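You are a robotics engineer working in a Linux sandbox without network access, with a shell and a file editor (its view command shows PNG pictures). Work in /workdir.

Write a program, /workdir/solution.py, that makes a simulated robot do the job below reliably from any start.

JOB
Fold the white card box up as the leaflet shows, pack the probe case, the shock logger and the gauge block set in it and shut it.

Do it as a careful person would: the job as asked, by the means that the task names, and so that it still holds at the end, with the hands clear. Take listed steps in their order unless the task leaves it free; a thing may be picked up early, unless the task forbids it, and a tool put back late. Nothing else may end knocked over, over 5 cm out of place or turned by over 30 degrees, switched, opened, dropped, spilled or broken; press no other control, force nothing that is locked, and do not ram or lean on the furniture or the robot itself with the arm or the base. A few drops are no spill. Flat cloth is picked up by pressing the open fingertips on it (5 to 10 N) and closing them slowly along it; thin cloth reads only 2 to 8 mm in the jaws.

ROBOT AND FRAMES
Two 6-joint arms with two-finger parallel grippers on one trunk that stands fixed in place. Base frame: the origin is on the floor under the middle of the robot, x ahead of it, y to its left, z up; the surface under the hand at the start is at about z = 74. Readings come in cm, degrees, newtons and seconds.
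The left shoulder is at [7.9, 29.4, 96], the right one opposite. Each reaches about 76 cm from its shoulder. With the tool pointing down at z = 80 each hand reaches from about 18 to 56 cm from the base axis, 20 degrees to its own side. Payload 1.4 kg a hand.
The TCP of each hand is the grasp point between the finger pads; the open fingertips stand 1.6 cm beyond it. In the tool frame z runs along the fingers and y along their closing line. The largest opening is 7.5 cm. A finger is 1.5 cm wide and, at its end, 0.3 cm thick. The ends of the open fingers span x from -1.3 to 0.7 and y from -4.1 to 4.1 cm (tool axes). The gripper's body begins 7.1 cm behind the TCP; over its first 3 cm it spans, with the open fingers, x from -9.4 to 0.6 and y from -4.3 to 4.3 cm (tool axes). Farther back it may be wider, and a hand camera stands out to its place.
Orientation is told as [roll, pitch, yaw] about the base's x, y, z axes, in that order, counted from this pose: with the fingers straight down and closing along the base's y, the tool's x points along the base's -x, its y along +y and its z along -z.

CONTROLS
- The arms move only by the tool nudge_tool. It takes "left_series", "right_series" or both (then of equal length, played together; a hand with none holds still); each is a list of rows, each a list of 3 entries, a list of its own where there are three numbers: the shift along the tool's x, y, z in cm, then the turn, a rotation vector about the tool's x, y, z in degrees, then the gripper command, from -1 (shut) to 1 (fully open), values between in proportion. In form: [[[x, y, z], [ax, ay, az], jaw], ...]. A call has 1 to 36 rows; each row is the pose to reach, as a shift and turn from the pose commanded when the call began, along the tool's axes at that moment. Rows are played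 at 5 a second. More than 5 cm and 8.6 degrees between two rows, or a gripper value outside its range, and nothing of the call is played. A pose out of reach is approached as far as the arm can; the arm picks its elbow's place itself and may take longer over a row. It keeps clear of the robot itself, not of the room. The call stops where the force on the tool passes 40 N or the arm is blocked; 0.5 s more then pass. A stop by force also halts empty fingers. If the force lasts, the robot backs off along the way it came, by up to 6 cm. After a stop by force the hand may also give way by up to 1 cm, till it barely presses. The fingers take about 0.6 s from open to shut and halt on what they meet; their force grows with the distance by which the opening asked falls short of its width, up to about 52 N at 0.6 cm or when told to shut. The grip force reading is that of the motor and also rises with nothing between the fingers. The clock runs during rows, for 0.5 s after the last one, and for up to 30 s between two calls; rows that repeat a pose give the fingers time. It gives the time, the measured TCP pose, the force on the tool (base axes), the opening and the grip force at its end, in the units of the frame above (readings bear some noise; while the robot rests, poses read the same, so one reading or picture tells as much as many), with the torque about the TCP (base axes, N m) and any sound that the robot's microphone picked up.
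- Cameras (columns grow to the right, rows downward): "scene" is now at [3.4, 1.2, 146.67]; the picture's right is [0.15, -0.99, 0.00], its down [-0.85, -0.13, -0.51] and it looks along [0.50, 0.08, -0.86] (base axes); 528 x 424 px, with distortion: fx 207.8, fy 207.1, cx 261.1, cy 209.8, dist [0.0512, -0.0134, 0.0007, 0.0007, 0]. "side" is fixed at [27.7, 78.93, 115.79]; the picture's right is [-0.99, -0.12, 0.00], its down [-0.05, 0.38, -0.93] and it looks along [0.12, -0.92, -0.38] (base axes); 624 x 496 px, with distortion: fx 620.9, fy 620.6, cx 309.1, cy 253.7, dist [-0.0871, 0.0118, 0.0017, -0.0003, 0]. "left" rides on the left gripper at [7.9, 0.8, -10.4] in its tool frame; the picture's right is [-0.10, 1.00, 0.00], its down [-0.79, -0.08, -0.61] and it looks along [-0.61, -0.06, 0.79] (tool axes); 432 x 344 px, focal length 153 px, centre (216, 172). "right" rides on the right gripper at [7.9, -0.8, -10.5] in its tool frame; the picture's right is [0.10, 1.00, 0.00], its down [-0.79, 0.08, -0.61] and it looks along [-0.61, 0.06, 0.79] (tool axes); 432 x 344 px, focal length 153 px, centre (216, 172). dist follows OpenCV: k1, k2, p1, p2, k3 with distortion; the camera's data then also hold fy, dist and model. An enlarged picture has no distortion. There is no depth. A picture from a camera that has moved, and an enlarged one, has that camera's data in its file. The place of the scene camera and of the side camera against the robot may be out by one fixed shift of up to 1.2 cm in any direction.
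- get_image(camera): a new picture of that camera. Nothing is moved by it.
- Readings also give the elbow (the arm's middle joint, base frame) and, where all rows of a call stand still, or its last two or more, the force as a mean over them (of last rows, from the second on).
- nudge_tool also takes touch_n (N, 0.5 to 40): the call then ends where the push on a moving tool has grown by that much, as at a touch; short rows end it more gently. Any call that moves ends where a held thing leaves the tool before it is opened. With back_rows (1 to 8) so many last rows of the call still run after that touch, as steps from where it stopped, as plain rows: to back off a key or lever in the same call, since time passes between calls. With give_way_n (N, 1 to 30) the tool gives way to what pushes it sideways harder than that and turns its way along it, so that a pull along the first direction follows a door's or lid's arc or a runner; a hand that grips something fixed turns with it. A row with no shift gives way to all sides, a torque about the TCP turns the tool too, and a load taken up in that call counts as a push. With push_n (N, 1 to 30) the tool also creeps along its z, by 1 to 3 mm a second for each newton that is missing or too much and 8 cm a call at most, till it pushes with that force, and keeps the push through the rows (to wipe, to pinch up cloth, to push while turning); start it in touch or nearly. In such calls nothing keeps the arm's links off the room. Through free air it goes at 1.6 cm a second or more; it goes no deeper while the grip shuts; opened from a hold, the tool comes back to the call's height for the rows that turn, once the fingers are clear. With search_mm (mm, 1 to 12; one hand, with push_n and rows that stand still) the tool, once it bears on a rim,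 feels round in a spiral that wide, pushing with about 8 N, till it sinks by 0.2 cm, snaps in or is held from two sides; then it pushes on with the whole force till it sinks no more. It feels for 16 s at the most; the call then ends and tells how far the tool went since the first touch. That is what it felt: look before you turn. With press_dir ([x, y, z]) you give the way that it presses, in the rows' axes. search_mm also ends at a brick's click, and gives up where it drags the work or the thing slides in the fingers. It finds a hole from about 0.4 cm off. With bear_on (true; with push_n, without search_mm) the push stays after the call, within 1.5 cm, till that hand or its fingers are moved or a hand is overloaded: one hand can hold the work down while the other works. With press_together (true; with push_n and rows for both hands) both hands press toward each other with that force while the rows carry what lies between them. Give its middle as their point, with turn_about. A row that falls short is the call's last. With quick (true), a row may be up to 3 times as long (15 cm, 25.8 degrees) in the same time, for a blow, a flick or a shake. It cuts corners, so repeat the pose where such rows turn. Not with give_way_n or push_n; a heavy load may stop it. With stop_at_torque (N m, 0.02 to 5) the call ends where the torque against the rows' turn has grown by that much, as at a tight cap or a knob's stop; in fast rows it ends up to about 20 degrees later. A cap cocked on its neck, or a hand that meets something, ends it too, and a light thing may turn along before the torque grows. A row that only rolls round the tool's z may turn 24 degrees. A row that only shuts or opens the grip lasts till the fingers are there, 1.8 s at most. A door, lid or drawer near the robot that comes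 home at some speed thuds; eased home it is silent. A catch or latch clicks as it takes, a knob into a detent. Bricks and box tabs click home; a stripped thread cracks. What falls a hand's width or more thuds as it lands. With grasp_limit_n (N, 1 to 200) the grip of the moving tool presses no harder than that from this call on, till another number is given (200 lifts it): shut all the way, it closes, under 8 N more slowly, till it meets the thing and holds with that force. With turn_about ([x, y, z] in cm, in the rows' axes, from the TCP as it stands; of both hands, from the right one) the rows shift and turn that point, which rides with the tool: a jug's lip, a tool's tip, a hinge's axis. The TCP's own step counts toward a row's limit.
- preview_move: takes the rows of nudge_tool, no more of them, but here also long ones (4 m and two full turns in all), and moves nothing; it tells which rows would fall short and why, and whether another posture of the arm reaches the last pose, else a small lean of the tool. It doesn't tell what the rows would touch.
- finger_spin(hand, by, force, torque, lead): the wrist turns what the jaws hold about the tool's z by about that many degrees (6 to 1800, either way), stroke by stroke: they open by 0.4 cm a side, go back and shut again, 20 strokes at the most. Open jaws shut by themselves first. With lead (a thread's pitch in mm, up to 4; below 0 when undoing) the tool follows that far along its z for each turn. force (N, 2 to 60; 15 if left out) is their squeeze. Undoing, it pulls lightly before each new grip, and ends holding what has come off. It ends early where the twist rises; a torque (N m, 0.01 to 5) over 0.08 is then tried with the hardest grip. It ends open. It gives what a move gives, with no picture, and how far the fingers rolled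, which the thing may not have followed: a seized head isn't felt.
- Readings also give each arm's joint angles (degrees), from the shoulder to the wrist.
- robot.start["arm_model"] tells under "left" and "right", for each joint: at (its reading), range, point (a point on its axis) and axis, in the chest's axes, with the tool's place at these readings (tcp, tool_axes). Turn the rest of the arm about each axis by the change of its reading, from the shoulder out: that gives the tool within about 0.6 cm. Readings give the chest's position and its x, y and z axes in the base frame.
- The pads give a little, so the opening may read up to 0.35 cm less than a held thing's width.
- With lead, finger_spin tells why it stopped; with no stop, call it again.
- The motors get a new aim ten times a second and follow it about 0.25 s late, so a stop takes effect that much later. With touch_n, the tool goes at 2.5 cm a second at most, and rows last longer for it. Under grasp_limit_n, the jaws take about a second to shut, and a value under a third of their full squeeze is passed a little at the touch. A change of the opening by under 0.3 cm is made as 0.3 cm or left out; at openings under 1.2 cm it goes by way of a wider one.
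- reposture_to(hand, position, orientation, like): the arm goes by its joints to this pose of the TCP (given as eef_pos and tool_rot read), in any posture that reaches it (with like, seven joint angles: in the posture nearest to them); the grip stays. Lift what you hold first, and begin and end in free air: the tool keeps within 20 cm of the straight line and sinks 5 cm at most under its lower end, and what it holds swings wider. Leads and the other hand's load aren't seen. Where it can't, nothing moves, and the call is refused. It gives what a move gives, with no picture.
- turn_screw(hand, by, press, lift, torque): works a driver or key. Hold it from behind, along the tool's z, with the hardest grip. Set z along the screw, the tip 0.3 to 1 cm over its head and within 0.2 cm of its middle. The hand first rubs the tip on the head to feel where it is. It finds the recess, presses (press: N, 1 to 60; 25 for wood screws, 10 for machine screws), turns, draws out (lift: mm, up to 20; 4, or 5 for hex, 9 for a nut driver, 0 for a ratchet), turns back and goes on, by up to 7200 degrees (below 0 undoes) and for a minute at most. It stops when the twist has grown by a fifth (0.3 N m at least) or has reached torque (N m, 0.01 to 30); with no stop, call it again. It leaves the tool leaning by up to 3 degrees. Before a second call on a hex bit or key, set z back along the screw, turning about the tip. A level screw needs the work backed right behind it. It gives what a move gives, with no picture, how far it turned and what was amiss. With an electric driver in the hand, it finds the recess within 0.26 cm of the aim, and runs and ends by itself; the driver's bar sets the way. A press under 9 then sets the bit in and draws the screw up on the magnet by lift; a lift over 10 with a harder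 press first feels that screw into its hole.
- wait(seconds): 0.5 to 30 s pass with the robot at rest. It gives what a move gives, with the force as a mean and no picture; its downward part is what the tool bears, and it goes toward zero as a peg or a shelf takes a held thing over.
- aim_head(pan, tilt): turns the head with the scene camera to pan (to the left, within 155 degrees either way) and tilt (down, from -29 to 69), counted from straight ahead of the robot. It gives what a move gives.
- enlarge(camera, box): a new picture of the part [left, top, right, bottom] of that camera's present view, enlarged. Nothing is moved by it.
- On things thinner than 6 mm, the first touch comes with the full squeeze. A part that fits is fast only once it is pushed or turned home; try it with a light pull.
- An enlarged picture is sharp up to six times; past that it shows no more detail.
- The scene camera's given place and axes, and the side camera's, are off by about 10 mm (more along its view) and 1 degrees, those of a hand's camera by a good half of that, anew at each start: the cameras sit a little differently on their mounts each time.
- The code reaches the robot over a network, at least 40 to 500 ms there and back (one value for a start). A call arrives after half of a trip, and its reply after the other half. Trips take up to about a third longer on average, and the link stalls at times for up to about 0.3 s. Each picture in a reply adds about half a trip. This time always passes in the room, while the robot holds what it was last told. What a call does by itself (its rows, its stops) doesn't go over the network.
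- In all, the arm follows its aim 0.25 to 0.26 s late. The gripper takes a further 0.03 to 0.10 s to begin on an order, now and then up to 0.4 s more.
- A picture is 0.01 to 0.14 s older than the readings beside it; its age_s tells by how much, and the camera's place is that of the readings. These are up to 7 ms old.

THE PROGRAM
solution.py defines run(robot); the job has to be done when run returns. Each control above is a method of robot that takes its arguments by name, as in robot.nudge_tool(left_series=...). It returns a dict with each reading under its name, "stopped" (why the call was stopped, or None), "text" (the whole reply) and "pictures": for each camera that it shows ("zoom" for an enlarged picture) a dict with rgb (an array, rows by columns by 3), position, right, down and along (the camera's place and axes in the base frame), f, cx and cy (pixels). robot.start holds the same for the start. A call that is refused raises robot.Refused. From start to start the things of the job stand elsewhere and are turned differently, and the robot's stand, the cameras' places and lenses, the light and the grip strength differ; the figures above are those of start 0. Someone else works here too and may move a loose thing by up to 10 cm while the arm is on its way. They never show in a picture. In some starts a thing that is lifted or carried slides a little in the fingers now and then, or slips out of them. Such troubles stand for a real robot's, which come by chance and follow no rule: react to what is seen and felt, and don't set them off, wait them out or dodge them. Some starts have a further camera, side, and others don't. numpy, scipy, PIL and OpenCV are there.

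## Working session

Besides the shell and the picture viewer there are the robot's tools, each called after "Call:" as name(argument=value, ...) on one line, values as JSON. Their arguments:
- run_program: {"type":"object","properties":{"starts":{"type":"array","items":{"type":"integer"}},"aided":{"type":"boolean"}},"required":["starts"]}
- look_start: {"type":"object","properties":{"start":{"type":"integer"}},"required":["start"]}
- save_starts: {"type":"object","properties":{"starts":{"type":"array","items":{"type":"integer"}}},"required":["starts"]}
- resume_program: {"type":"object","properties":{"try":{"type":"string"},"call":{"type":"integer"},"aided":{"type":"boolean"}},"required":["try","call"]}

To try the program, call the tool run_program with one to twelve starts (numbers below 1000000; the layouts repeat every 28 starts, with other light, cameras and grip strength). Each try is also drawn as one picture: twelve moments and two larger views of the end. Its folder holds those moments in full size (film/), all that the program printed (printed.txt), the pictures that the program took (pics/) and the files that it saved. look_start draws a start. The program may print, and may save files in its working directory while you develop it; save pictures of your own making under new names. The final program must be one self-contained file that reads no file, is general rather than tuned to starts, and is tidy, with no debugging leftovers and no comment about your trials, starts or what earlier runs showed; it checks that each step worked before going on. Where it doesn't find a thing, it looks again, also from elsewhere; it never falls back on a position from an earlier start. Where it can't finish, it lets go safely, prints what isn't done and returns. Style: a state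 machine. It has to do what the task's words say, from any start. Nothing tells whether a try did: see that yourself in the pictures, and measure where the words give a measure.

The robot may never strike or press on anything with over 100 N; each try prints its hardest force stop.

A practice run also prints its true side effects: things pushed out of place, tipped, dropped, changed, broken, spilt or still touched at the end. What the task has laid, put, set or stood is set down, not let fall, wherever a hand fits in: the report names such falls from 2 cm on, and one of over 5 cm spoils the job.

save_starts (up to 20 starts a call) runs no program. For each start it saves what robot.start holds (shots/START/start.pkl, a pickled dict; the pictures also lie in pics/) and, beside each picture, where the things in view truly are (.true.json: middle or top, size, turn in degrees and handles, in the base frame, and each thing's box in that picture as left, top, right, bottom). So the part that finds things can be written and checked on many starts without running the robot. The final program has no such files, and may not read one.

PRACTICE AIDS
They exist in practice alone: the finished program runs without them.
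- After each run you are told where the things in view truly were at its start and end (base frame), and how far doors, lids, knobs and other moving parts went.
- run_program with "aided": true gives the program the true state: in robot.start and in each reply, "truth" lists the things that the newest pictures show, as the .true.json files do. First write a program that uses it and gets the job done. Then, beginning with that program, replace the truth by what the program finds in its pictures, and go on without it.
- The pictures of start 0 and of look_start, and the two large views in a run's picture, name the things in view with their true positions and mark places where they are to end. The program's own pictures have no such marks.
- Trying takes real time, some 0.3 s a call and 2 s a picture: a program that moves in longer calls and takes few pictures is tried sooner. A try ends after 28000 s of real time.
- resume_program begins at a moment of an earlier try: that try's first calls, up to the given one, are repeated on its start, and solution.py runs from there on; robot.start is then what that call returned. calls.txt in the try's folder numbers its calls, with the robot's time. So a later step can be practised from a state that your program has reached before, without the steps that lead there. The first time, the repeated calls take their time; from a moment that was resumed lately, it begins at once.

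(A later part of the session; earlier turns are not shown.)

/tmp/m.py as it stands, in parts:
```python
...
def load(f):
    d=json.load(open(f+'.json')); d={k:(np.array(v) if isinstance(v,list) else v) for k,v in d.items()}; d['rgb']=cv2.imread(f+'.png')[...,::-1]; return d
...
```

View /tmp/a.png

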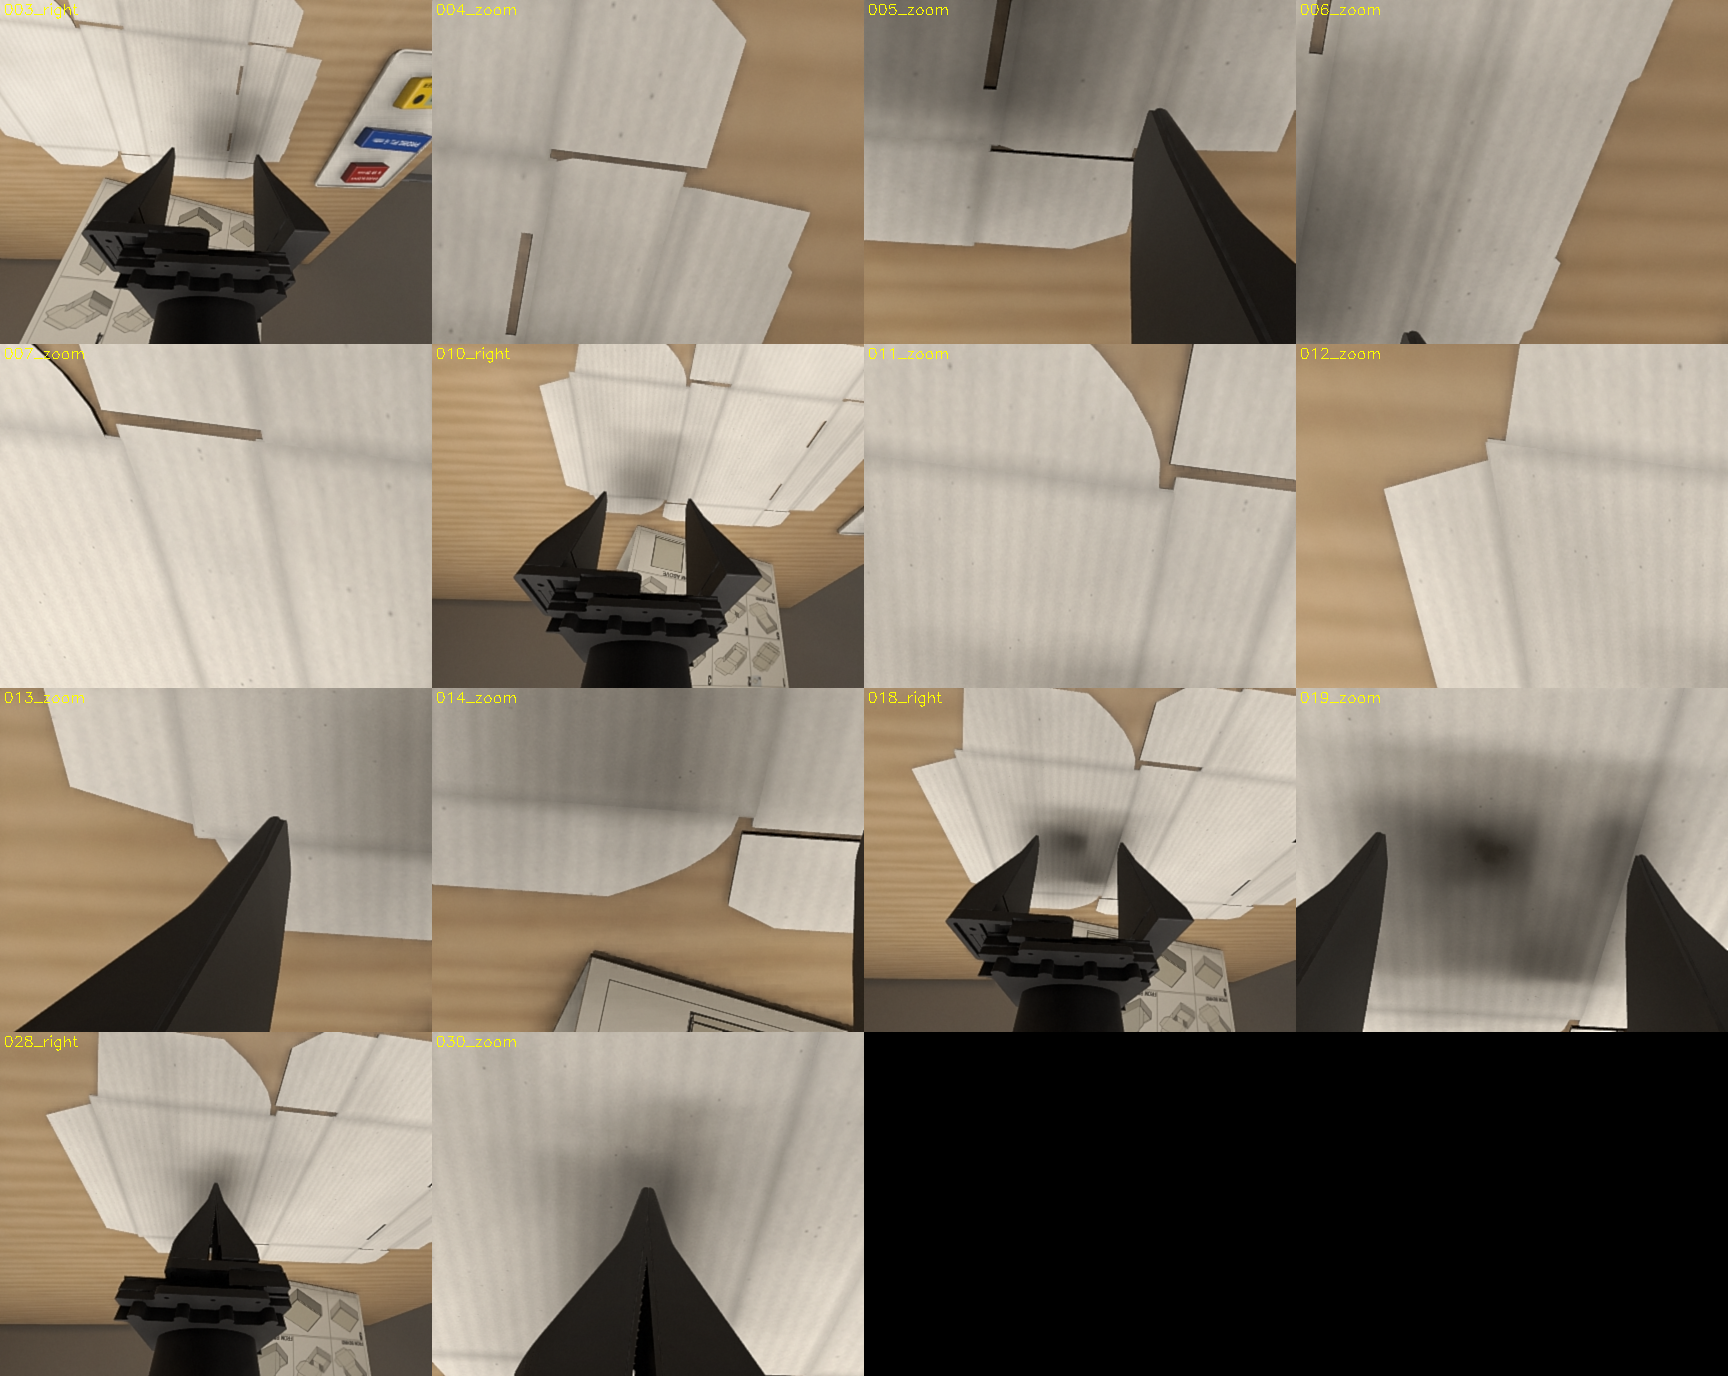

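```bash
mkdir -p /workdir/src; cd /workdir; cat > src/a_geom.py <<'E'
import cv2
import numpy as np
from scipy.spatial.transform import Rotation

UP = np.array([0.0, 0.0, 1.0])
TOOL_DOWN = np.diag([-1.0, 1.0, -1.0])


# ---------------------------------------------------------------- geometry

def vec(*values):
    return np.array(values, float)


def unit(v):
    v = np.asarray(v, float)
    return v / np.linalg.norm(v)


def sind(a):
    return np.sin(np.radians(a))


def cosd(a):
    return np.cos(np.radians(a))


def wrap(a):
    return (a + 180.0) % 360.0 - 180.0


def rot(axis, degrees):
    x, y, z = unit(axis)
    k = np.array([[0, -z, y], [z, 0, -x], [-y, x, 0]])
    return np.eye(3) + sind(degrees) * k + (1 - cosd(degrees)) * k @ k


def rotvec(matrix):
    return Rotation.from_matrix(matrix).as_rotvec(degrees=True)


def rigid(turn=None, shift=(0, 0, 0)):
    pose = np.eye(4)
    if turn is not None:
        pose[:3, :3] = turn
    pose[:3, 3] = shift
    return pose


def turn_about(point, axis, degrees):
    turn = rot(axis, degrees)
    return rigid(turn, np.asarray(point, float) - turn @ point)


def inverse(pose):
    return rigid(pose[:3, :3].T, -pose[:3, :3].T @ pose[:3, 3])


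def apply(pose, points):
    return np.asarray(points, float) @ pose[:3, :3].T + pose[:3, 3]


def planar(x, y, z, yaw):
    return rigid(rot(UP, yaw), (x, y, z))


def blend(a, b, share):
    turn = Rotation.from_rotvec(share * rotvec(a[:3, :3].T @ b[:3, :3]), degrees=True)
    return rigid(a[:3, :3] @ turn.as_matrix(), a[:3, 3] + share * (b[:3, 3] - a[:3, 3]))


def gap(a, b):
    """Distance (cm) and angle (degrees) between two poses."""
    return np.linalg.norm(a[:3, 3] - b[:3, 3]), np.linalg.norm(rotvec(a[:3, :3].T @ b[:3, :3]))


def from_reading(position, rpy):
    return rigid(Rotation.from_euler("xyz", rpy, degrees=True).as_matrix() @ TOOL_DOWN, position)


def to_rpy(pose):
    return Rotation.from_matrix(pose[:3, :3] @ TOOL_DOWN).as_euler("xyz", degrees=True)


class Chain:
    """Kinematics of one arm, from the model that the robot gives."""

    JOINTS = [0, 1, 3, 4, 5, 6]

    def __init__(self, model, chest):
        self.zero = np.array(model["at"])[self.JOINTS]
        self.limits = np.array(model["range"])[self.JOINTS]
        self.points = apply(chest, np.array(model["point"])[self.JOINTS])
        self.axes = np.array([chest[:3, :3] @ unit(model["axis"][j]) for j in self.JOINTS])
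        u, _, v = np.linalg.svd(np.array(model["tool_axes"]).T)
        self.tool = chest @ rigid(u @ v, model["tcp"])

    def forward(self, q):
        """Tool pose, and a point and the direction of each joint's axis."""
        pose, points, axes = np.eye(4), [], []
        for point, axis, angle in zip(self.points, self.axes, q - self.zero):
            points.append(apply(pose, point))
            axes.append(pose[:3, :3] @ axis)
            pose = pose @ turn_about(point, axis, angle)
        return pose @ self.tool, np.array(points), np.array(axes)

    def solve(self, goal, q, limited=True):
        """Joint angles for a tool pose, and by how much (cm) they miss it."""
        q = np.array(q, float)
        for _ in range(40):
            pose, points, axes = self.forward(q)
            error = np.r_[goal[:3, 3] - pose[:3, 3],
                          20 * np.radians(rotvec(goal[:3, :3] @ pose[:3, :3].T))]
            if error @ error < 1e-4:
                break
            jac = np.vstack([np.cross(axes, pose[:3, 3] - points).T, 20 * axes.T])
            step = np.degrees(jac.T @ np.linalg.solve(jac @ jac.T + 0.5 * np.eye(6), error))
            moved = q + step * min(1.0, 25 / np.abs(step).max())
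            moved = np.clip(moved, *self.limits.T) if limited else moved
            if np.abs(moved - q).max() < 1e-3:
                break
            q = moved
        return q, np.linalg.norm(error)

E
cat > src/b_blank.py <<'E'

# ---------------------------------------------------------------- the card blank
# Box frame: origin under the floor's middle, x toward the front wall, z up.

CARD = 0.3
FLOOR_X, FLOOR_Y = 8.16, 9.15
WALL = 4.9
EAR_X = 7.82
TOP_X, INNER_X, INNER_END = 13.07, 13.76, 18.3
LID_X, FLAP_X, FLAP_END = -13.06, -28.35, -32.4
WING_Y, WING_END = 8.73, 12.8


def rectangle(x0, x1, y0, y1):
    return [(x0, y0), (x1, y0), (x1, y1), (x0, y1)]


def mirrored(half):
    return half + [(x, -y) for x, y in reversed(half)]


def blank_panels():
    """name: (parent, a point on its crease, the way it extends from there, convex outlines)."""
    tab = [(INNER_END - 0.1, 3.3), (18.6, 3.5), (18.6, 6.5), (INNER_END - 0.1, 6.7)]
    panels = {
        "floor": (None, (0, 0), (1, 0), [rectangle(-FLOOR_X, FLOOR_X, -FLOOR_Y, FLOOR_Y)]),
        "front": ("floor", (FLOOR_X, 0), (1, 0), [rectangle(FLOOR_X, TOP_X, -FLOOR_Y, FLOOR_Y)]),
        "top": ("front", (TOP_X, 0), (1, 0), [rectangle(TOP_X, INNER_X, -8.7, 8.7)]),
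        "inner": ("top", (INNER_X, 0), (1, 0),
                  [mirrored([(INNER_X, 8.7), (INNER_END, 8.5)]), tab, [(x, -y) for x, y in tab]]),
        "back": ("floor", (-FLOOR_X, 0), (-1, 0), [rectangle(LID_X, -FLOOR_X, -FLOOR_Y, FLOOR_Y)]),
        "lid": ("back", (LID_X, 0), (-1, 0), [rectangle(FLAP_X, LID_X, -WING_Y, WING_Y)]),
        "flap": ("lid", (FLAP_X, 0), (-1, 0), [mirrored([(FLAP_X, 8.15), (FLAP_END, 7.0)])]),
    }
    rim = FLOOR_Y + WALL
    sided = {
        "side": ("floor", (0, FLOOR_Y), (0, 1), rectangle(-EAR_X, EAR_X, FLOOR_Y, rim)),
        "front ear": ("side", (EAR_X, 0), (1, 0),
                      [(EAR_X, 9.4), (13.7, 9.4), (13.7, 12.9), (11.7, 13.9), (EAR_X, 13.9)]),
        "back ear": ("side", (-EAR_X, 0), (-1, 0),
                     [(-EAR_X, 9.4), (-13.35, 9.4), (-13.35, 12.9), (-11.35, 13.9), (-EAR_X, 13.9)]),
        "wing": ("lid", (0, WING_Y), (0, 1),
                 [(-13.6, WING_Y), (-14.1, 10.2), (-15.6, 11.7), (-18.0, WING_END),
                  (-26.0, WING_END), (-27.6, WING_Y)]),
    }
    for mark, s in (("+", 1), ("-", -1)):
        for name, (parent, (px, py), (dx, dy), outline) in sided.items():
            parent += mark if parent == "side" else ""
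            panels[name + mark] = (parent, (px, s * py), (dx, s * dy), [[(x, s * y) for x, y in outline]])
    return panels


PANELS = blank_panels()
HINGES = [name for name in PANELS if name != "floor"]
SLOTS = [rectangle(7.22, 7.68, 3.2, 6.8), rectangle(7.22, 7.68, -6.8, -3.2)]


def crease(name):
    """A point on a panel's crease and the axis about which it rises, on the flat blank."""
    _, (px, py), (dx, dy), _ = PANELS[name]
    return vec(px, py, CARD / 2), vec(dy, -dx, 0)


def lineage(name):
    return [] if name == "floor" else [name] + lineage(PANELS[name][0])


def panel_poses(angles):
    """Where each panel of the flat blank has gone in the box frame, for these crease angles."""
    poses = {"floor": np.eye(4)}
    for name in HINGES:
        poses[name] = poses[PANELS[name][0]] @ turn_about(*crease(name), angles[name])
    return poses


class Piece:
    """A convex slab of a panel, as half spaces; its cut faces are dark, its creases white."""

    def __init__(self, panel, outline):
        corners = np.array(outline, float)
        following = np.roll(corners, -1, axis=0)
        if np.sum(corners[:, 0] * following[:, 1] - corners[:, 1] * following[:, 0]) < 0:
            corners = corners[::-1]
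            following = np.roll(corners, -1, axis=0)
        self.panel, self.corners, self.following = panel, corners, following
        along = following - corners
        outward = np.c_[along[:, 1], -along[:, 0]] / np.linalg.norm(along, axis=1)[:, None]
        self.normals = np.vstack([np.c_[outward, np.zeros(len(corners))], UP, -UP])
        self.offsets = np.r_[np.sum(outward * corners, axis=1), CARD, 0.0]
        joints = [n for n in HINGES if panel in (n, PANELS[n][0])]
        folded = [any(np.abs((np.array([a, b]) - PANELS[n][1]) @ PANELS[n][2]).max() < 0.02 for n in joints)
                  for a, b in zip(corners, following)]
        self.white = np.r_[folded, True, True].astype(bool)


PIECES = [Piece(name, outline) for name, (_, _, _, outlines) in PANELS.items() for outline in outlines]
SLOT_PIECES = [Piece("floor", outline) for outline in SLOTS]


def edge_samples(spacing):
    """Points along all outlines on the flat blank: panel, point, direction of the edge."""
    names, points, ways = [], [], []
    for piece in PIECES + SLOT_PIECES:
        for a, b in zip(piece.corners, piece.following):
            count = int(np.linalg.norm(b - a) / spacing)
            for share in (np.arange(count) + 0.5) / max(count, 1):
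                names.append(piece.panel)
                points.append(np.r_[a + share * (b - a), CARD])
                ways.append(np.r_[unit(b - a), 0.0])
    return np.array(names), np.array(points), np.array(ways)


def cast(poses, origin, rays):
    """Depth at which each ray meets the card (inf if it does not) and whether it is white there."""
    depth, white = np.full(len(rays), np.inf), np.zeros(len(rays), bool)
    rays = rays.astype(np.float32)
    for piece in PIECES:
        pose = poses[piece.panel]
        start = apply(inverse(pose), origin)
        slope = (piece.normals @ pose[:3, :3].T).astype(np.float32) @ rays.T
        slope[slope == 0] = 1e-9
        reach = (piece.offsets - piece.normals @ start).astype(np.float32)[:, None] / slope
        entering = np.where(slope < 0, reach, -np.inf)
        enter = entering.max(axis=0)
        hit = np.flatnonzero((enter < np.where(slope > 0, reach, np.inf).min(axis=0))
                             & (enter > 0) & (enter < depth))
        depth[hit] = enter[hit]
        white[hit] = piece.white[entering[:, hit].argmax(axis=0)]
        if piece.panel == "floor":
            spot = start + enter[hit, None] * (rays[hit] @ pose[:3, :3])
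            for slot in SLOT_PIECES:
                white[hit[np.all(spot @ slot.normals[:-2].T < slot.offsets[:-2], axis=1)]] = False
    return depth, white

E
python3 - <<'E'
import json,glob,pickle,numpy as np
for s in range(28):
    st=pickle.load(open(f'/workdir/shots/{s}/start.pkl','rb'))
    z=[t['foot_top_z'] for f in glob.glob(f'/workdir/shots/{s}/pics/*.true.json') for t in json.load(open(f))['things'] if t['name']=='white card box']
    p=st['pictures']
    print(s,z[:1],st['chest position'],st['arm_model']['right']['point'][0],[round(p[c]['f']) for c in p],[k for k in p['right'] if k not in('rgb','position','right','down','along','f','cx','cy')], np.round(st['right_eef_pos']),np.round(st['left_eef_pos'])) if s<8 or z[:1]!=[[74.0,74.3]] else None
print({k:v for k,v in p['scene'].items() if k!='rgb'})
E
```

```text
0 [[74.0, 74.3]] [0.02, 0.0, 95.99] [6.0, -30.0, -4.09] [208, 153, 153, 621] ['age_s'] [27. -6. 95.] [34. 21. 99.]
1 [[74.0, 74.3]] [0.0, 0.0, 95.99] [6.0, -30.0, -4.09] [216, 153, 153, 558] ['age_s'] [ 31. -12.  95.] [26. 47. 98.]
2 [[74.0, 74.3]] [-0.01, -0.0, 96.0] [6.0, -30.0, -4.09] [271, 153, 153, 558] ['age_s'] [ 34. -20.  97.] [36. 17. 95.]
3 [[74.0, 74.3]] [-0.0, -0.02, 95.99] [6.0, -30.0, -4.09] [261, 153, 153, 621] ['age_s'] [ 31. -13.  95.] [29. 16. 99.]
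4 [[74.0, 74.3]] [-0.0, -0.01, 96.0] [6.0, -30.0, -4.09] [202, 153, 153, 621] ['age_s'] [27. -3. 95.] [ 30.  25. 100.]
5 [[74.0, 74.3]] [-0.0, -0.0, 95.99] [6.0, -30.0, -4.09] [250, 153, 153, 590] ['age_s'] [ 32. -10.  95.] [ 31.  13. 101.]
6 [[74.0, 74.3]] [-0.01, -0.0, 96.01] [6.0, -30.0, -4.09] [194, 153, 153, 621] ['age_s'] [ 31. -13.  95.] [27. 46. 99.]
7 [[74.0, 74.3]] [-0.0, -0.02, 96.02] [6.0, -30.0, -4.09] [240, 153, 153, 621] ['age_s'] [27. -4. 95.] [34. 21. 95.]
{'position': array([  3.52,   0.81, 146.74]), 'right': array([ 0.0994, -0.995 ,  0.    ]), 'down': array([-0.8536, -0.0853, -0.5139]), 'along': array([ 0.5114,  0.0511, -0.8578]), 'f': 243.7, 'cx': 261.1, 'cy': 209.8, 'fy': 243.0, 'dist': array([ 0.0512, -0.0134,  0.0007,  0.0007,  0.    ]), 'model': 'radial', 'age_s': 0.088}
```

```bash
cd /workdir; cat > src/c_vision.py <<'E'

# ---------------------------------------------------------------- pictures

class View:
    """One pinhole picture. `card` is high on white card and near zero on wood and cut edges."""

    def __init__(self, picture):
        self.rgb = np.asarray(picture["rgb"]).astype(np.float32)
        self.f, self.centre = picture["f"], vec(picture["cx"], picture["cy"]) - 0.5
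        u, _, v = np.linalg.svd(np.array([picture["right"], picture["down"], picture["along"]]).T)
        self.reported = rigid(u @ v, picture["position"])
        smooth = cv2.GaussianBlur(self.rgb, (0, 0), 0.5)
        self.light = smooth.mean(axis=2)
        self.card = smooth[..., 2] - 0.4 * smooth[..., 0]
        self.usable = np.zeros(self.light.shape, np.uint8)
        self.usable[3:-3, 3:-3] = 1

    def project(self, camera, points):
        """Pixels and depths of points given in the frame that `camera` is given in."""
        local = (np.asarray(points, float) - camera[:3, 3]) @ camera[:3, :3]
        depth = np.maximum(local[..., 2], 1e-3)
        return self.centre + self.f * local[..., :2] / depth[..., None], local[..., 2]

    def rays(self, camera, pixels):
        flat = (np.asarray(pixels, float) - self.centre) / self.f
        return np.concatenate([flat, np.ones(flat.shape[:-1] + (1,))], axis=-1) @ camera[:3, :3].T

    def hide(self, camera, hull):
        """Mark the picture of a convex body as unusable."""
        pixels, depth = self.project(camera, hull)
        if np.all(depth > 0.5):
            outline = cv2.convexHull(np.clip(pixels, -4000, 4000).round().astype(np.int32))
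            cv2.fillConvexPoly(self.usable, outline, 0)
            cv2.polylines(self.usable, [outline], True, 0, 5)

    @staticmethod
    def sample(image, pixels):
        pixels = pixels.astype(np.float32)
        return cv2.remap(image, pixels[..., 0], pixels[..., 1], cv2.INTER_LINEAR, borderValue=0)


def hand_hulls(opening):
    """Convex bodies (tool frame) that cover the fingers and the gripper's body."""
    hulls = [np.array([(x, y, z) for x, z in ((-0.5, -5.6), (-9.6, -4.2), (-9.6, -9), (-1.5, -9))
                       for y in (-6.5, 6.5)])]
    for s in (1, -1):
        sections = ((0.7, 1.7, 0.35), (-0.6, 1.7, 0.35), (0.7, -5.6, 2.5), (-9.4, -4.2, 1.0), (-6, -5.6, 2.5))
        hulls.append(np.array([(x, s * (opening / 2 + t), z) for x, z, thick in sections for t in (0, thick)]))
    return hulls


class Edges:
    """The card's outlines as one picture should show them, matched across each edge."""

    STEP = 2 / 3
    HALF = 6
    SAMPLES = edge_samples(0.55)

    def __init__(self, view, camera, angles, reach, only=None):
        names, points, ways = self.SAMPLES
        if only is not None:
            names, points, ways = (a[np.isin(names, only)] for a in self.SAMPLES)
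        poses = panel_poses(angles)
        points, ways = points.copy(), ways.copy()
        for name in set(names):
            own, pose = names == name, poses[name]
            points[own, 2] = CARD * (apply(inverse(pose), camera[:3, 3])[2] > CARD / 2)
            points[own], ways[own] = apply(pose, points[own]), ways[own] @ pose[:3, :3].T
        pixels, depth = view.project(camera, points)
        along = view.project(camera, points + 0.1 * ways)[0] - pixels
        length = np.linalg.norm(along, axis=1)
        normals = np.c_[along[:, 1], -along[:, 0]] / np.maximum(length, 1e-9)[:, None]
        across = self.STEP * np.arange(-self.HALF, self.HALF + 1)
        strips = pixels[:, None] + across[:, None] * normals[:, None]
        keep = np.flatnonzero((depth > 2) & (length > 0.12) & view.sample(view.usable, strips).all(axis=1))
        met, white = cast(poses, camera[:3, 3], view.rays(camera, strips[keep]).reshape(-1, 3))
        met, white = met.reshape(-1, len(across)), white.reshape(-1, len(across))
        middle = slice(self.HALF - 1, self.HALF + 2)
        seen = (met[:, self.HALF] > depth[keep] - 0.5) & (white[:, middle].std(axis=1) > 0)
        keep, pattern = keep[seen], white[seen].astype(np.float32)
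        self.names, self.points, self.pixels = names[keep], points[keep], pixels[keep]
        self.normals, self.depth = normals[keep], depth[keep]
        self.weights = np.minimum(1.0, length[keep] * 4)
        self.reach = int(reach / self.STEP)
        self.scores = np.zeros((len(keep), 2 * self.reach + 1), np.float32)
        if len(keep):
            self.polarity = pattern[:, :3].mean(axis=1) - pattern[:, -3:].mean(axis=1)
            self.match(view, cv2.GaussianBlur(pattern, (7, 1), 1.2, borderType=cv2.BORDER_REPLICATE))

    def match(self, view, pattern):
        """Score from 0 to 1 of each edge point for each shift along its normal."""
        across = self.STEP * np.arange(-self.HALF - self.reach, self.HALF + self.reach + 1)
        strips = self.pixels[:, None] + across[:, None] * self.normals[:, None]

        def windows(image):
            return np.lib.stride_tricks.sliding_window_view(view.sample(image, strips), pattern.shape[1], axis=1)

        card = windows(view.card)
        pattern = pattern - pattern.mean(axis=1, keepdims=True)
        size = np.linalg.norm(pattern, axis=1, keepdims=True)
        response = np.einsum("nsk,nk->ns", card, pattern / size)
        likeness = response / (card.std(axis=2) * np.sqrt(pattern.shape[1]) + 2.0)
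        contrast = response / size / (windows(view.light).max(axis=2) + 10.0)
        self.response = response
        self.scores = (np.clip(likeness, 0, 1) ** 2 * np.clip((contrast - 0.04) / 0.1, 0, 1)
                       * windows(view.usable).all(axis=2))

    def best(self, spread):
        """The likeliest shift (pixels) of each point within about `spread`, and its score."""
        shifts = self.STEP * np.arange(-self.reach, self.reach + 1)
        rows = np.arange(len(self.scores))
        k = np.clip((self.scores * np.exp(-0.5 * (shifts / spread) ** 2)).argmax(axis=1), 2, len(shifts) - 3)
        k += np.argmax([self.response[rows, k + d] for d in (-1, 0, 1)], axis=0) - 1
        a, b, c = (self.response[rows, k + d] for d in (-1, 0, 1))
        fine = np.clip(0.5 * (c - a) / np.maximum(2 * b - a - c, 1e-6), -1, 1)
        return shifts[k] + self.STEP * fine, self.scores[rows, k]

    def agreement(self):
        """Score of each point where the model has it."""
        return self.scores[:, self.reach - 1:self.reach + 2].max(axis=1)


class Estimate:
    """Kalman estimate of the box's place, its crease angles and the errors of arms and head camera."""

    BOX = np.arange(3)
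    ANGLE = {name: 3 + i for i, name in enumerate(HINGES)}
    ERROR = {"left": np.arange(17, 23), "right": np.arange(23, 29), "scene": np.arange(29, 35)}
    BLOOM = 35
    JOINT_ERROR = vec(0.7, 1.0, 1.0, 2.5, 2.5, 2.5)

    def __init__(self, table):
        self.table = table
        self.mean = np.zeros(36)
        self.cov = np.diag(np.r_[[20.0] * 3, [0.3] * 14, self.JOINT_ERROR, self.JOINT_ERROR,
                                 [1.0] * 3, [1.0] * 3, 0.3] ** 2)
        self.random = np.random.default_rng(0)

    def box(self, mean=None):
        x, y, yaw = (self.mean if mean is None else mean)[self.BOX]
        return planar(x, y, self.table, yaw)

    def angles(self, mean=None):
        return {name: (self.mean if mean is None else mean)[i] for name, i in self.ANGLE.items()}

    def loosen(self, indices, spread):
        self.cov[indices, indices] += np.square(spread)

    def expect(self, name, angle, spread):
        i = self.ANGLE[name]
        self.mean[i], self.cov[i, :], self.cov[:, i] = angle, 0, 0
        self.cov[i, i] = spread ** 2

    def edges(self, view, mean, reach, only=None):
        camera = view.locate(mean[self.ERROR[view.source]])[0]
        return Edges(view, inverse(self.box(mean)) @ camera, self.angles(mean), reach, only)

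    def jacobian(self, view, mean, edges):
        """Pixels that each edge point moves along its normal for a unit of each unknown."""
        camera, twists = view.locate(mean[self.ERROR[view.source]])
        box, degree = self.box(mean), np.pi / 180
        points = apply(box, edges.points)
        flat = (edges.pixels - view.centre) / view.f
        pull = np.c_[edges.normals, -np.sum(edges.normals * flat, axis=1)] @ camera[:3, :3].T
        pull *= (view.f / edges.depth)[:, None]
        wrench = np.c_[pull, np.cross(points, pull)]
        jac = np.zeros((len(points), len(mean)))
        jac[:, :2] = pull[:, :2]
        jac[:, 2] = wrench @ twist(box[:3, 3], UP) * degree
        poses = panel_poses(self.angles(mean))
        for name, i in self.ANGLE.items():
            point, axis = crease(name)
            pose = box @ poses[name]
            rides = np.isin(edges.names, [n for n in HINGES if name in lineage(n)])
            jac[rides, i] = wrench[rides] @ twist(apply(pose, point), pose[:3, :3] @ axis) * degree
        jac[:, self.ERROR[view.source]] = -wrench @ twists.T
        jac[:, self.BLOOM] = edges.polarity
        return jac

    def search(self, view, mean, cov, reach=24):
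        """Coarse fit: draw states from the prior and keep narrowing on those that score best."""
        edges = self.edges(view, mean, reach)
        if len(edges.names) < 20:
            return mean
        values, vectors = np.linalg.eigh(cov)
        root = vectors * np.sqrt(np.maximum(values, 0))
        jac = self.jacobian(view, mean, edges) @ root / edges.STEP
        _, strength, ways = np.linalg.svd(jac, full_matrices=False)
        ways = ways[strength > 0.7 * np.sqrt(len(jac))]
        if not len(ways):
            return mean
        jac, rows = (jac @ ways.T).astype(np.float32), np.arange(len(jac))
        centre, shape = np.zeros(len(ways)), np.eye(len(ways))
        for blur in (5.0, 4.0, 3.0, 2.0, 1.5):
            scores = cv2.GaussianBlur(edges.scores, (31, 1), blur, borderType=cv2.BORDER_CONSTANT)
            scores[:, [0, -1]] = 0
            draws = centre + self.random.standard_normal((800, len(ways))) @ shape.T
            index = np.clip(draws.astype(np.float32) @ jac.T + edges.reach + 0.5, 0, 2 * edges.reach)
            total = scores[rows, index.astype(int)] @ edges.weights - 0.25 * np.sum(draws ** 2, axis=1)
            elite = draws[np.argsort(-total)[:30]]
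            centre = elite.mean(axis=0)
            shape = np.linalg.cholesky(0.9 * np.cov(elite.T).reshape(shape.shape) + 0.1 * shape @ shape.T)
        return mean + root @ ways.T @ centre

    def refine(self, view, mean, prior, cov, spreads=(6.0, 3.0, 1.5, 1.0)):
        """Robust least squares from `mean` on. Gives the state, its covariance and the last edges."""
        information = np.linalg.inv(cov)
        for spread in spreads:
            edges = self.edges(view, mean, 2 * spread + 2)
            if len(edges.names) < 20:
                return prior, cov, edges
            jac = self.jacobian(view, mean, edges)
            shifts, scores = edges.best(spread * 1.5)
            step = np.zeros(len(mean))
            for _ in range(5):
                weights = 0.5 * edges.weights * scores / (1 + ((shifts - jac @ step) / (0.6 * spread)) ** 2) ** 2
                normal = information + jac.T @ (weights[:, None] * jac)
                step = np.linalg.solve(normal, jac.T @ (weights * shifts) + information @ (prior - mean))
            mean = mean + step
        return mean, np.linalg.inv(normal), edges

    def scan(self, view, mean, name, low, high):
        """The angle of one crease, between two bounds, at which its panels match the picture best."""
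        riders = [n for n in HINGES if name in lineage(n)]
        trial, best = mean.copy(), (-np.inf, mean[self.ANGLE[name]])
        for angle in np.arange(low, high + 0.1, 3.0):
            trial[self.ANGLE[name]] = angle
            edges = self.edges(view, trial, 2, riders)
            best = max(best, (np.sum(edges.weights * (edges.agreement() - 0.3)), angle))
        return best[1]


def twist(point, axis):
    """Motion of a unit turn (one radian) about an axis through a point."""
    return np.r_[np.cross(point, axis), axis]


def merit(edges):
    """Share of the expected edges that the picture bears out, and their amount."""
    found = np.sum(edges.weights * (edges.agreement() > 0.35))
    return found / (np.sum(edges.weights) + 5.0), found

E
cat > dev/vtest.py <<'E'
import sys,json,pickle,glob,time
for f in ('a_geom','b_blank','c_vision'): exec(open('/workdir/src/%s.py'%f).read())
np.set_printoptions(precision=2,suppress=True,linewidth=200)
def loadpic(f):
    d=json.load(open(f+'.json')); d['rgb']=cv2.imread(f+'.png')[...,::-1]; return d
def free_view(pic):
    v=View(pic); v.source='scene'
    def locate(e):
        c=rigid(Rotation.from_rotvec(e[3:],degrees=True).as_matrix()@v.reported[:3,:3],v.reported[:3,3]+e[:3])
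        return c,np.array([np.r_[a,0,0,0] for a in np.eye(3)]+[twist(c[:3,3],a)*np.pi/180 for a in np.eye(3)])
    v.locate=locate; return v
def overlay(v,edges,k=2):
    im=cv2.resize(np.clip(v.rgb[...,::-1]*(0.6+0.4*v.usable[...,None]),0,255).astype(np.uint8),None,fx=k,fy=k,interpolation=cv2.INTER_CUBIC)
    if len(edges.names):
      for p,a in zip(edges.pixels,edges.agreement()):
        cv2.circle(im,tuple(np.round(((p+0.5)*k-0.5)*8).astype(int)),10,(0,200,0) if a>0.35 else (0,0,255),-1,cv2.LINE_AA,3)
    return im
E
cat > /tmp/t.py <<'E'
exec(open('/workdir/dev/vtest.py').read())
st=pickle.load(open('/workdir/shots/0/start.pkl','rb'))
mount=inverse(from_reading(st['right_eef_pos'],st['right_tool_rot']))@View(st['pictures']['right']).reported
ims=[]; res={}
for n,w in (('000',7.5),('003',7.5),('010',7.5),('018',7.5),('028',0)):
    v=free_view(loadpic('/workdir/runs/025_start0/pics/%s_right'%n))
    for h in hand_hulls(w): v.hide(mount,h)
    E=Estimate(74.); E.mean[:3]=39.1,-13.5,89.6; E.cov[:3,:3]=np.eye(3)*1e-4; E.cov[32:35,32:35]*=9
    t=time.time(); m=E.search(v,E.mean,E.cov); t1=time.time(); m,c,e=E.refine(v,m,E.mean,E.cov)
    print(n,m[29:],merit(e),'%.2f %.2f'%(t1-t,time.time()-t1)); ims.append(overlay(v,e)); res[n]=m
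pickle.dump(res,open('/tmp/res.pkl','wb'))
cv2.imwrite('/tmp/a.png',np.vstack([np.hstack(ims[:2]),np.hstack(ims[2:4])]))
E
python3 /tmp/t.py
```

```text
000 [-0.09  0.15 -0.11  0.93 -0.14 -0.56 -0.04] (np.float64(0.9734116815938898), np.float64(292.884015220817)) 0.03 0.03
003 [-0.03  0.12 -0.13  0.93 -0.57 -0.64  0.08] (np.float64(0.9364406779661016), np.float64(221.0)) 0.02 0.03
010 [ 0.11  0.09 -0.03  0.8  -1.34 -0.61  0.07] (np.float64(0.9746835443037974), np.float64(231.0)) 0.02 0.03
018 [ 0.1   0.13  0.07  0.81 -1.47 -0.43 -0.05] (np.float64(0.9558011049723757), np.float64(173.0)) 0.02 0.03
028 [ 0.12  0.09  0.07  0.88 -1.44 -0.45 -0.04] (np.float64(0.9435897435897436), np.float64(184.0)) 0.02 0.03
```

View /tmp/a.png

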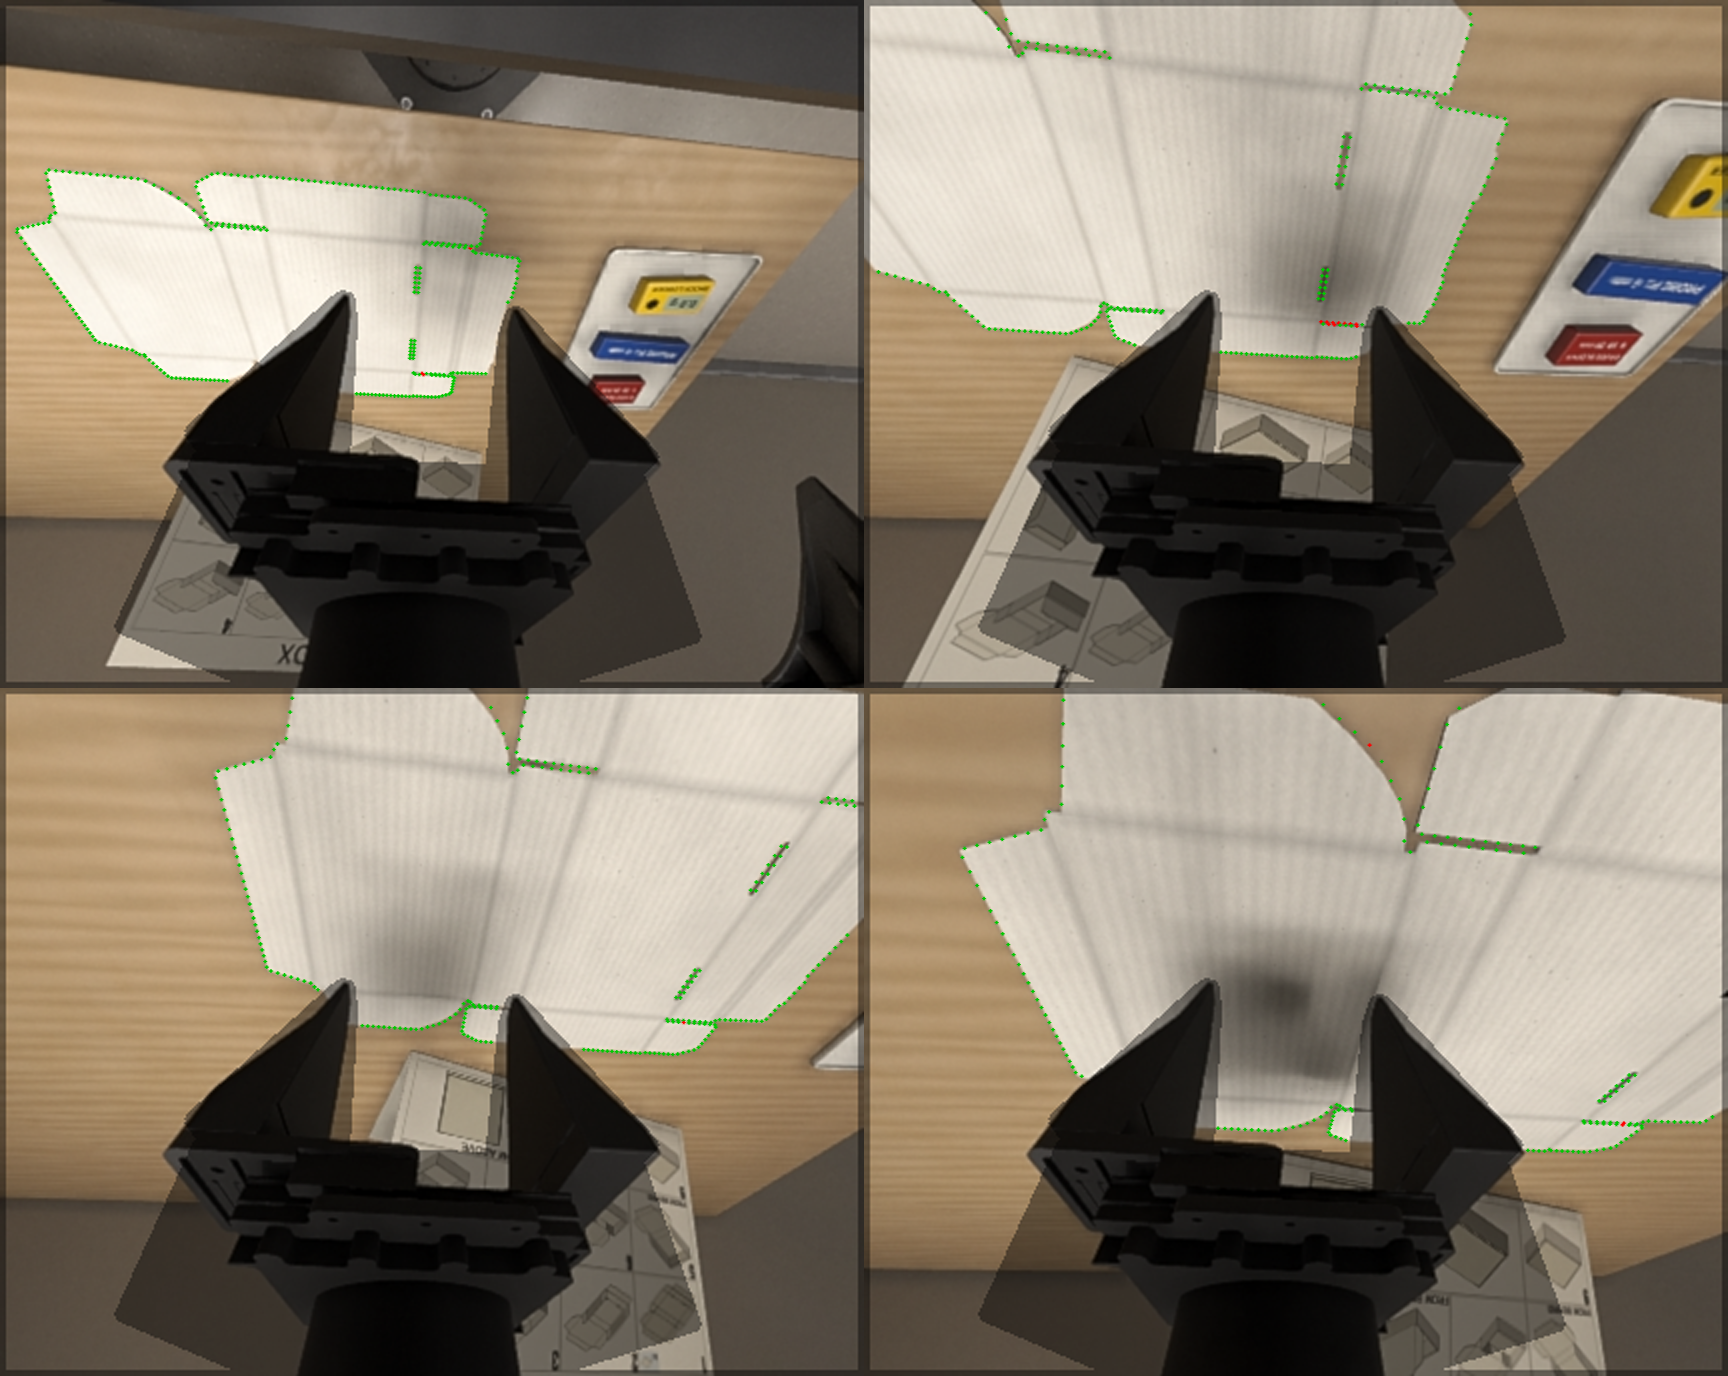

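```bash
cd /workdir; cat > /tmp/t2.py <<'E'
exec(open('/workdir/dev/vtest.py').read())
res=pickle.load(open('/tmp/res.pkl','rb')); E=Estimate(74.)
def ortho(n,par,xr,yr,s=55):
    v=free_view(loadpic('/workdir/runs/025_start0/pics/'+n)); m=res[par]
    cam=inverse(E.box(m))@v.locate(m[29:35])[0]
    X,Y=np.meshgrid(np.arange(xr[0],xr[1],1/s),np.arange(yr[0],yr[1],1/s))
    uv=v.project(cam,np.stack([X,Y,0*X+0.3],-1))[0]
    im=np.clip(v.sample(v.rgb,uv)[...,::-1],0,255).astype(np.uint8).copy()
    for p in PIECES+SLOT_PIECES: cv2.polylines(im,[np.round((p.corners-[xr[0],yr[0]])*s).astype(np.int32)],True,(255,0,0),1)
    for x in range(xr[0],xr[1]):
        cv2.putText(im,str(x),(int((x-xr[0])*s),10),0,0.35,(0,0,0),1)
        for y in range(yr[0],yr[1]): cv2.circle(im,(int((x-xr[0])*s),int((y-yr[0])*s)),1,(0,0,255),-1)
    for y in range(yr[0],yr[1]): cv2.putText(im,str(y),(0,int((y-yr[0])*s)),0,0.35,(0,0,0),1)
    return im
a=[ortho('004_zoom','003',(6,20),(5,15)),ortho('011_zoom','010',(-21,-7),(5,15)),ortho('012_zoom','010',(-34,-20),(5,15)),ortho('014_zoom','010',(-21,-7),(-15,-5))]
cv2.imwrite('/tmp/a.png',np.vstack([np.hstack(a[:2]),np.hstack(a[2:4])]))
E
python3 /tmp/t2.py
```

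```text
(no output)
```

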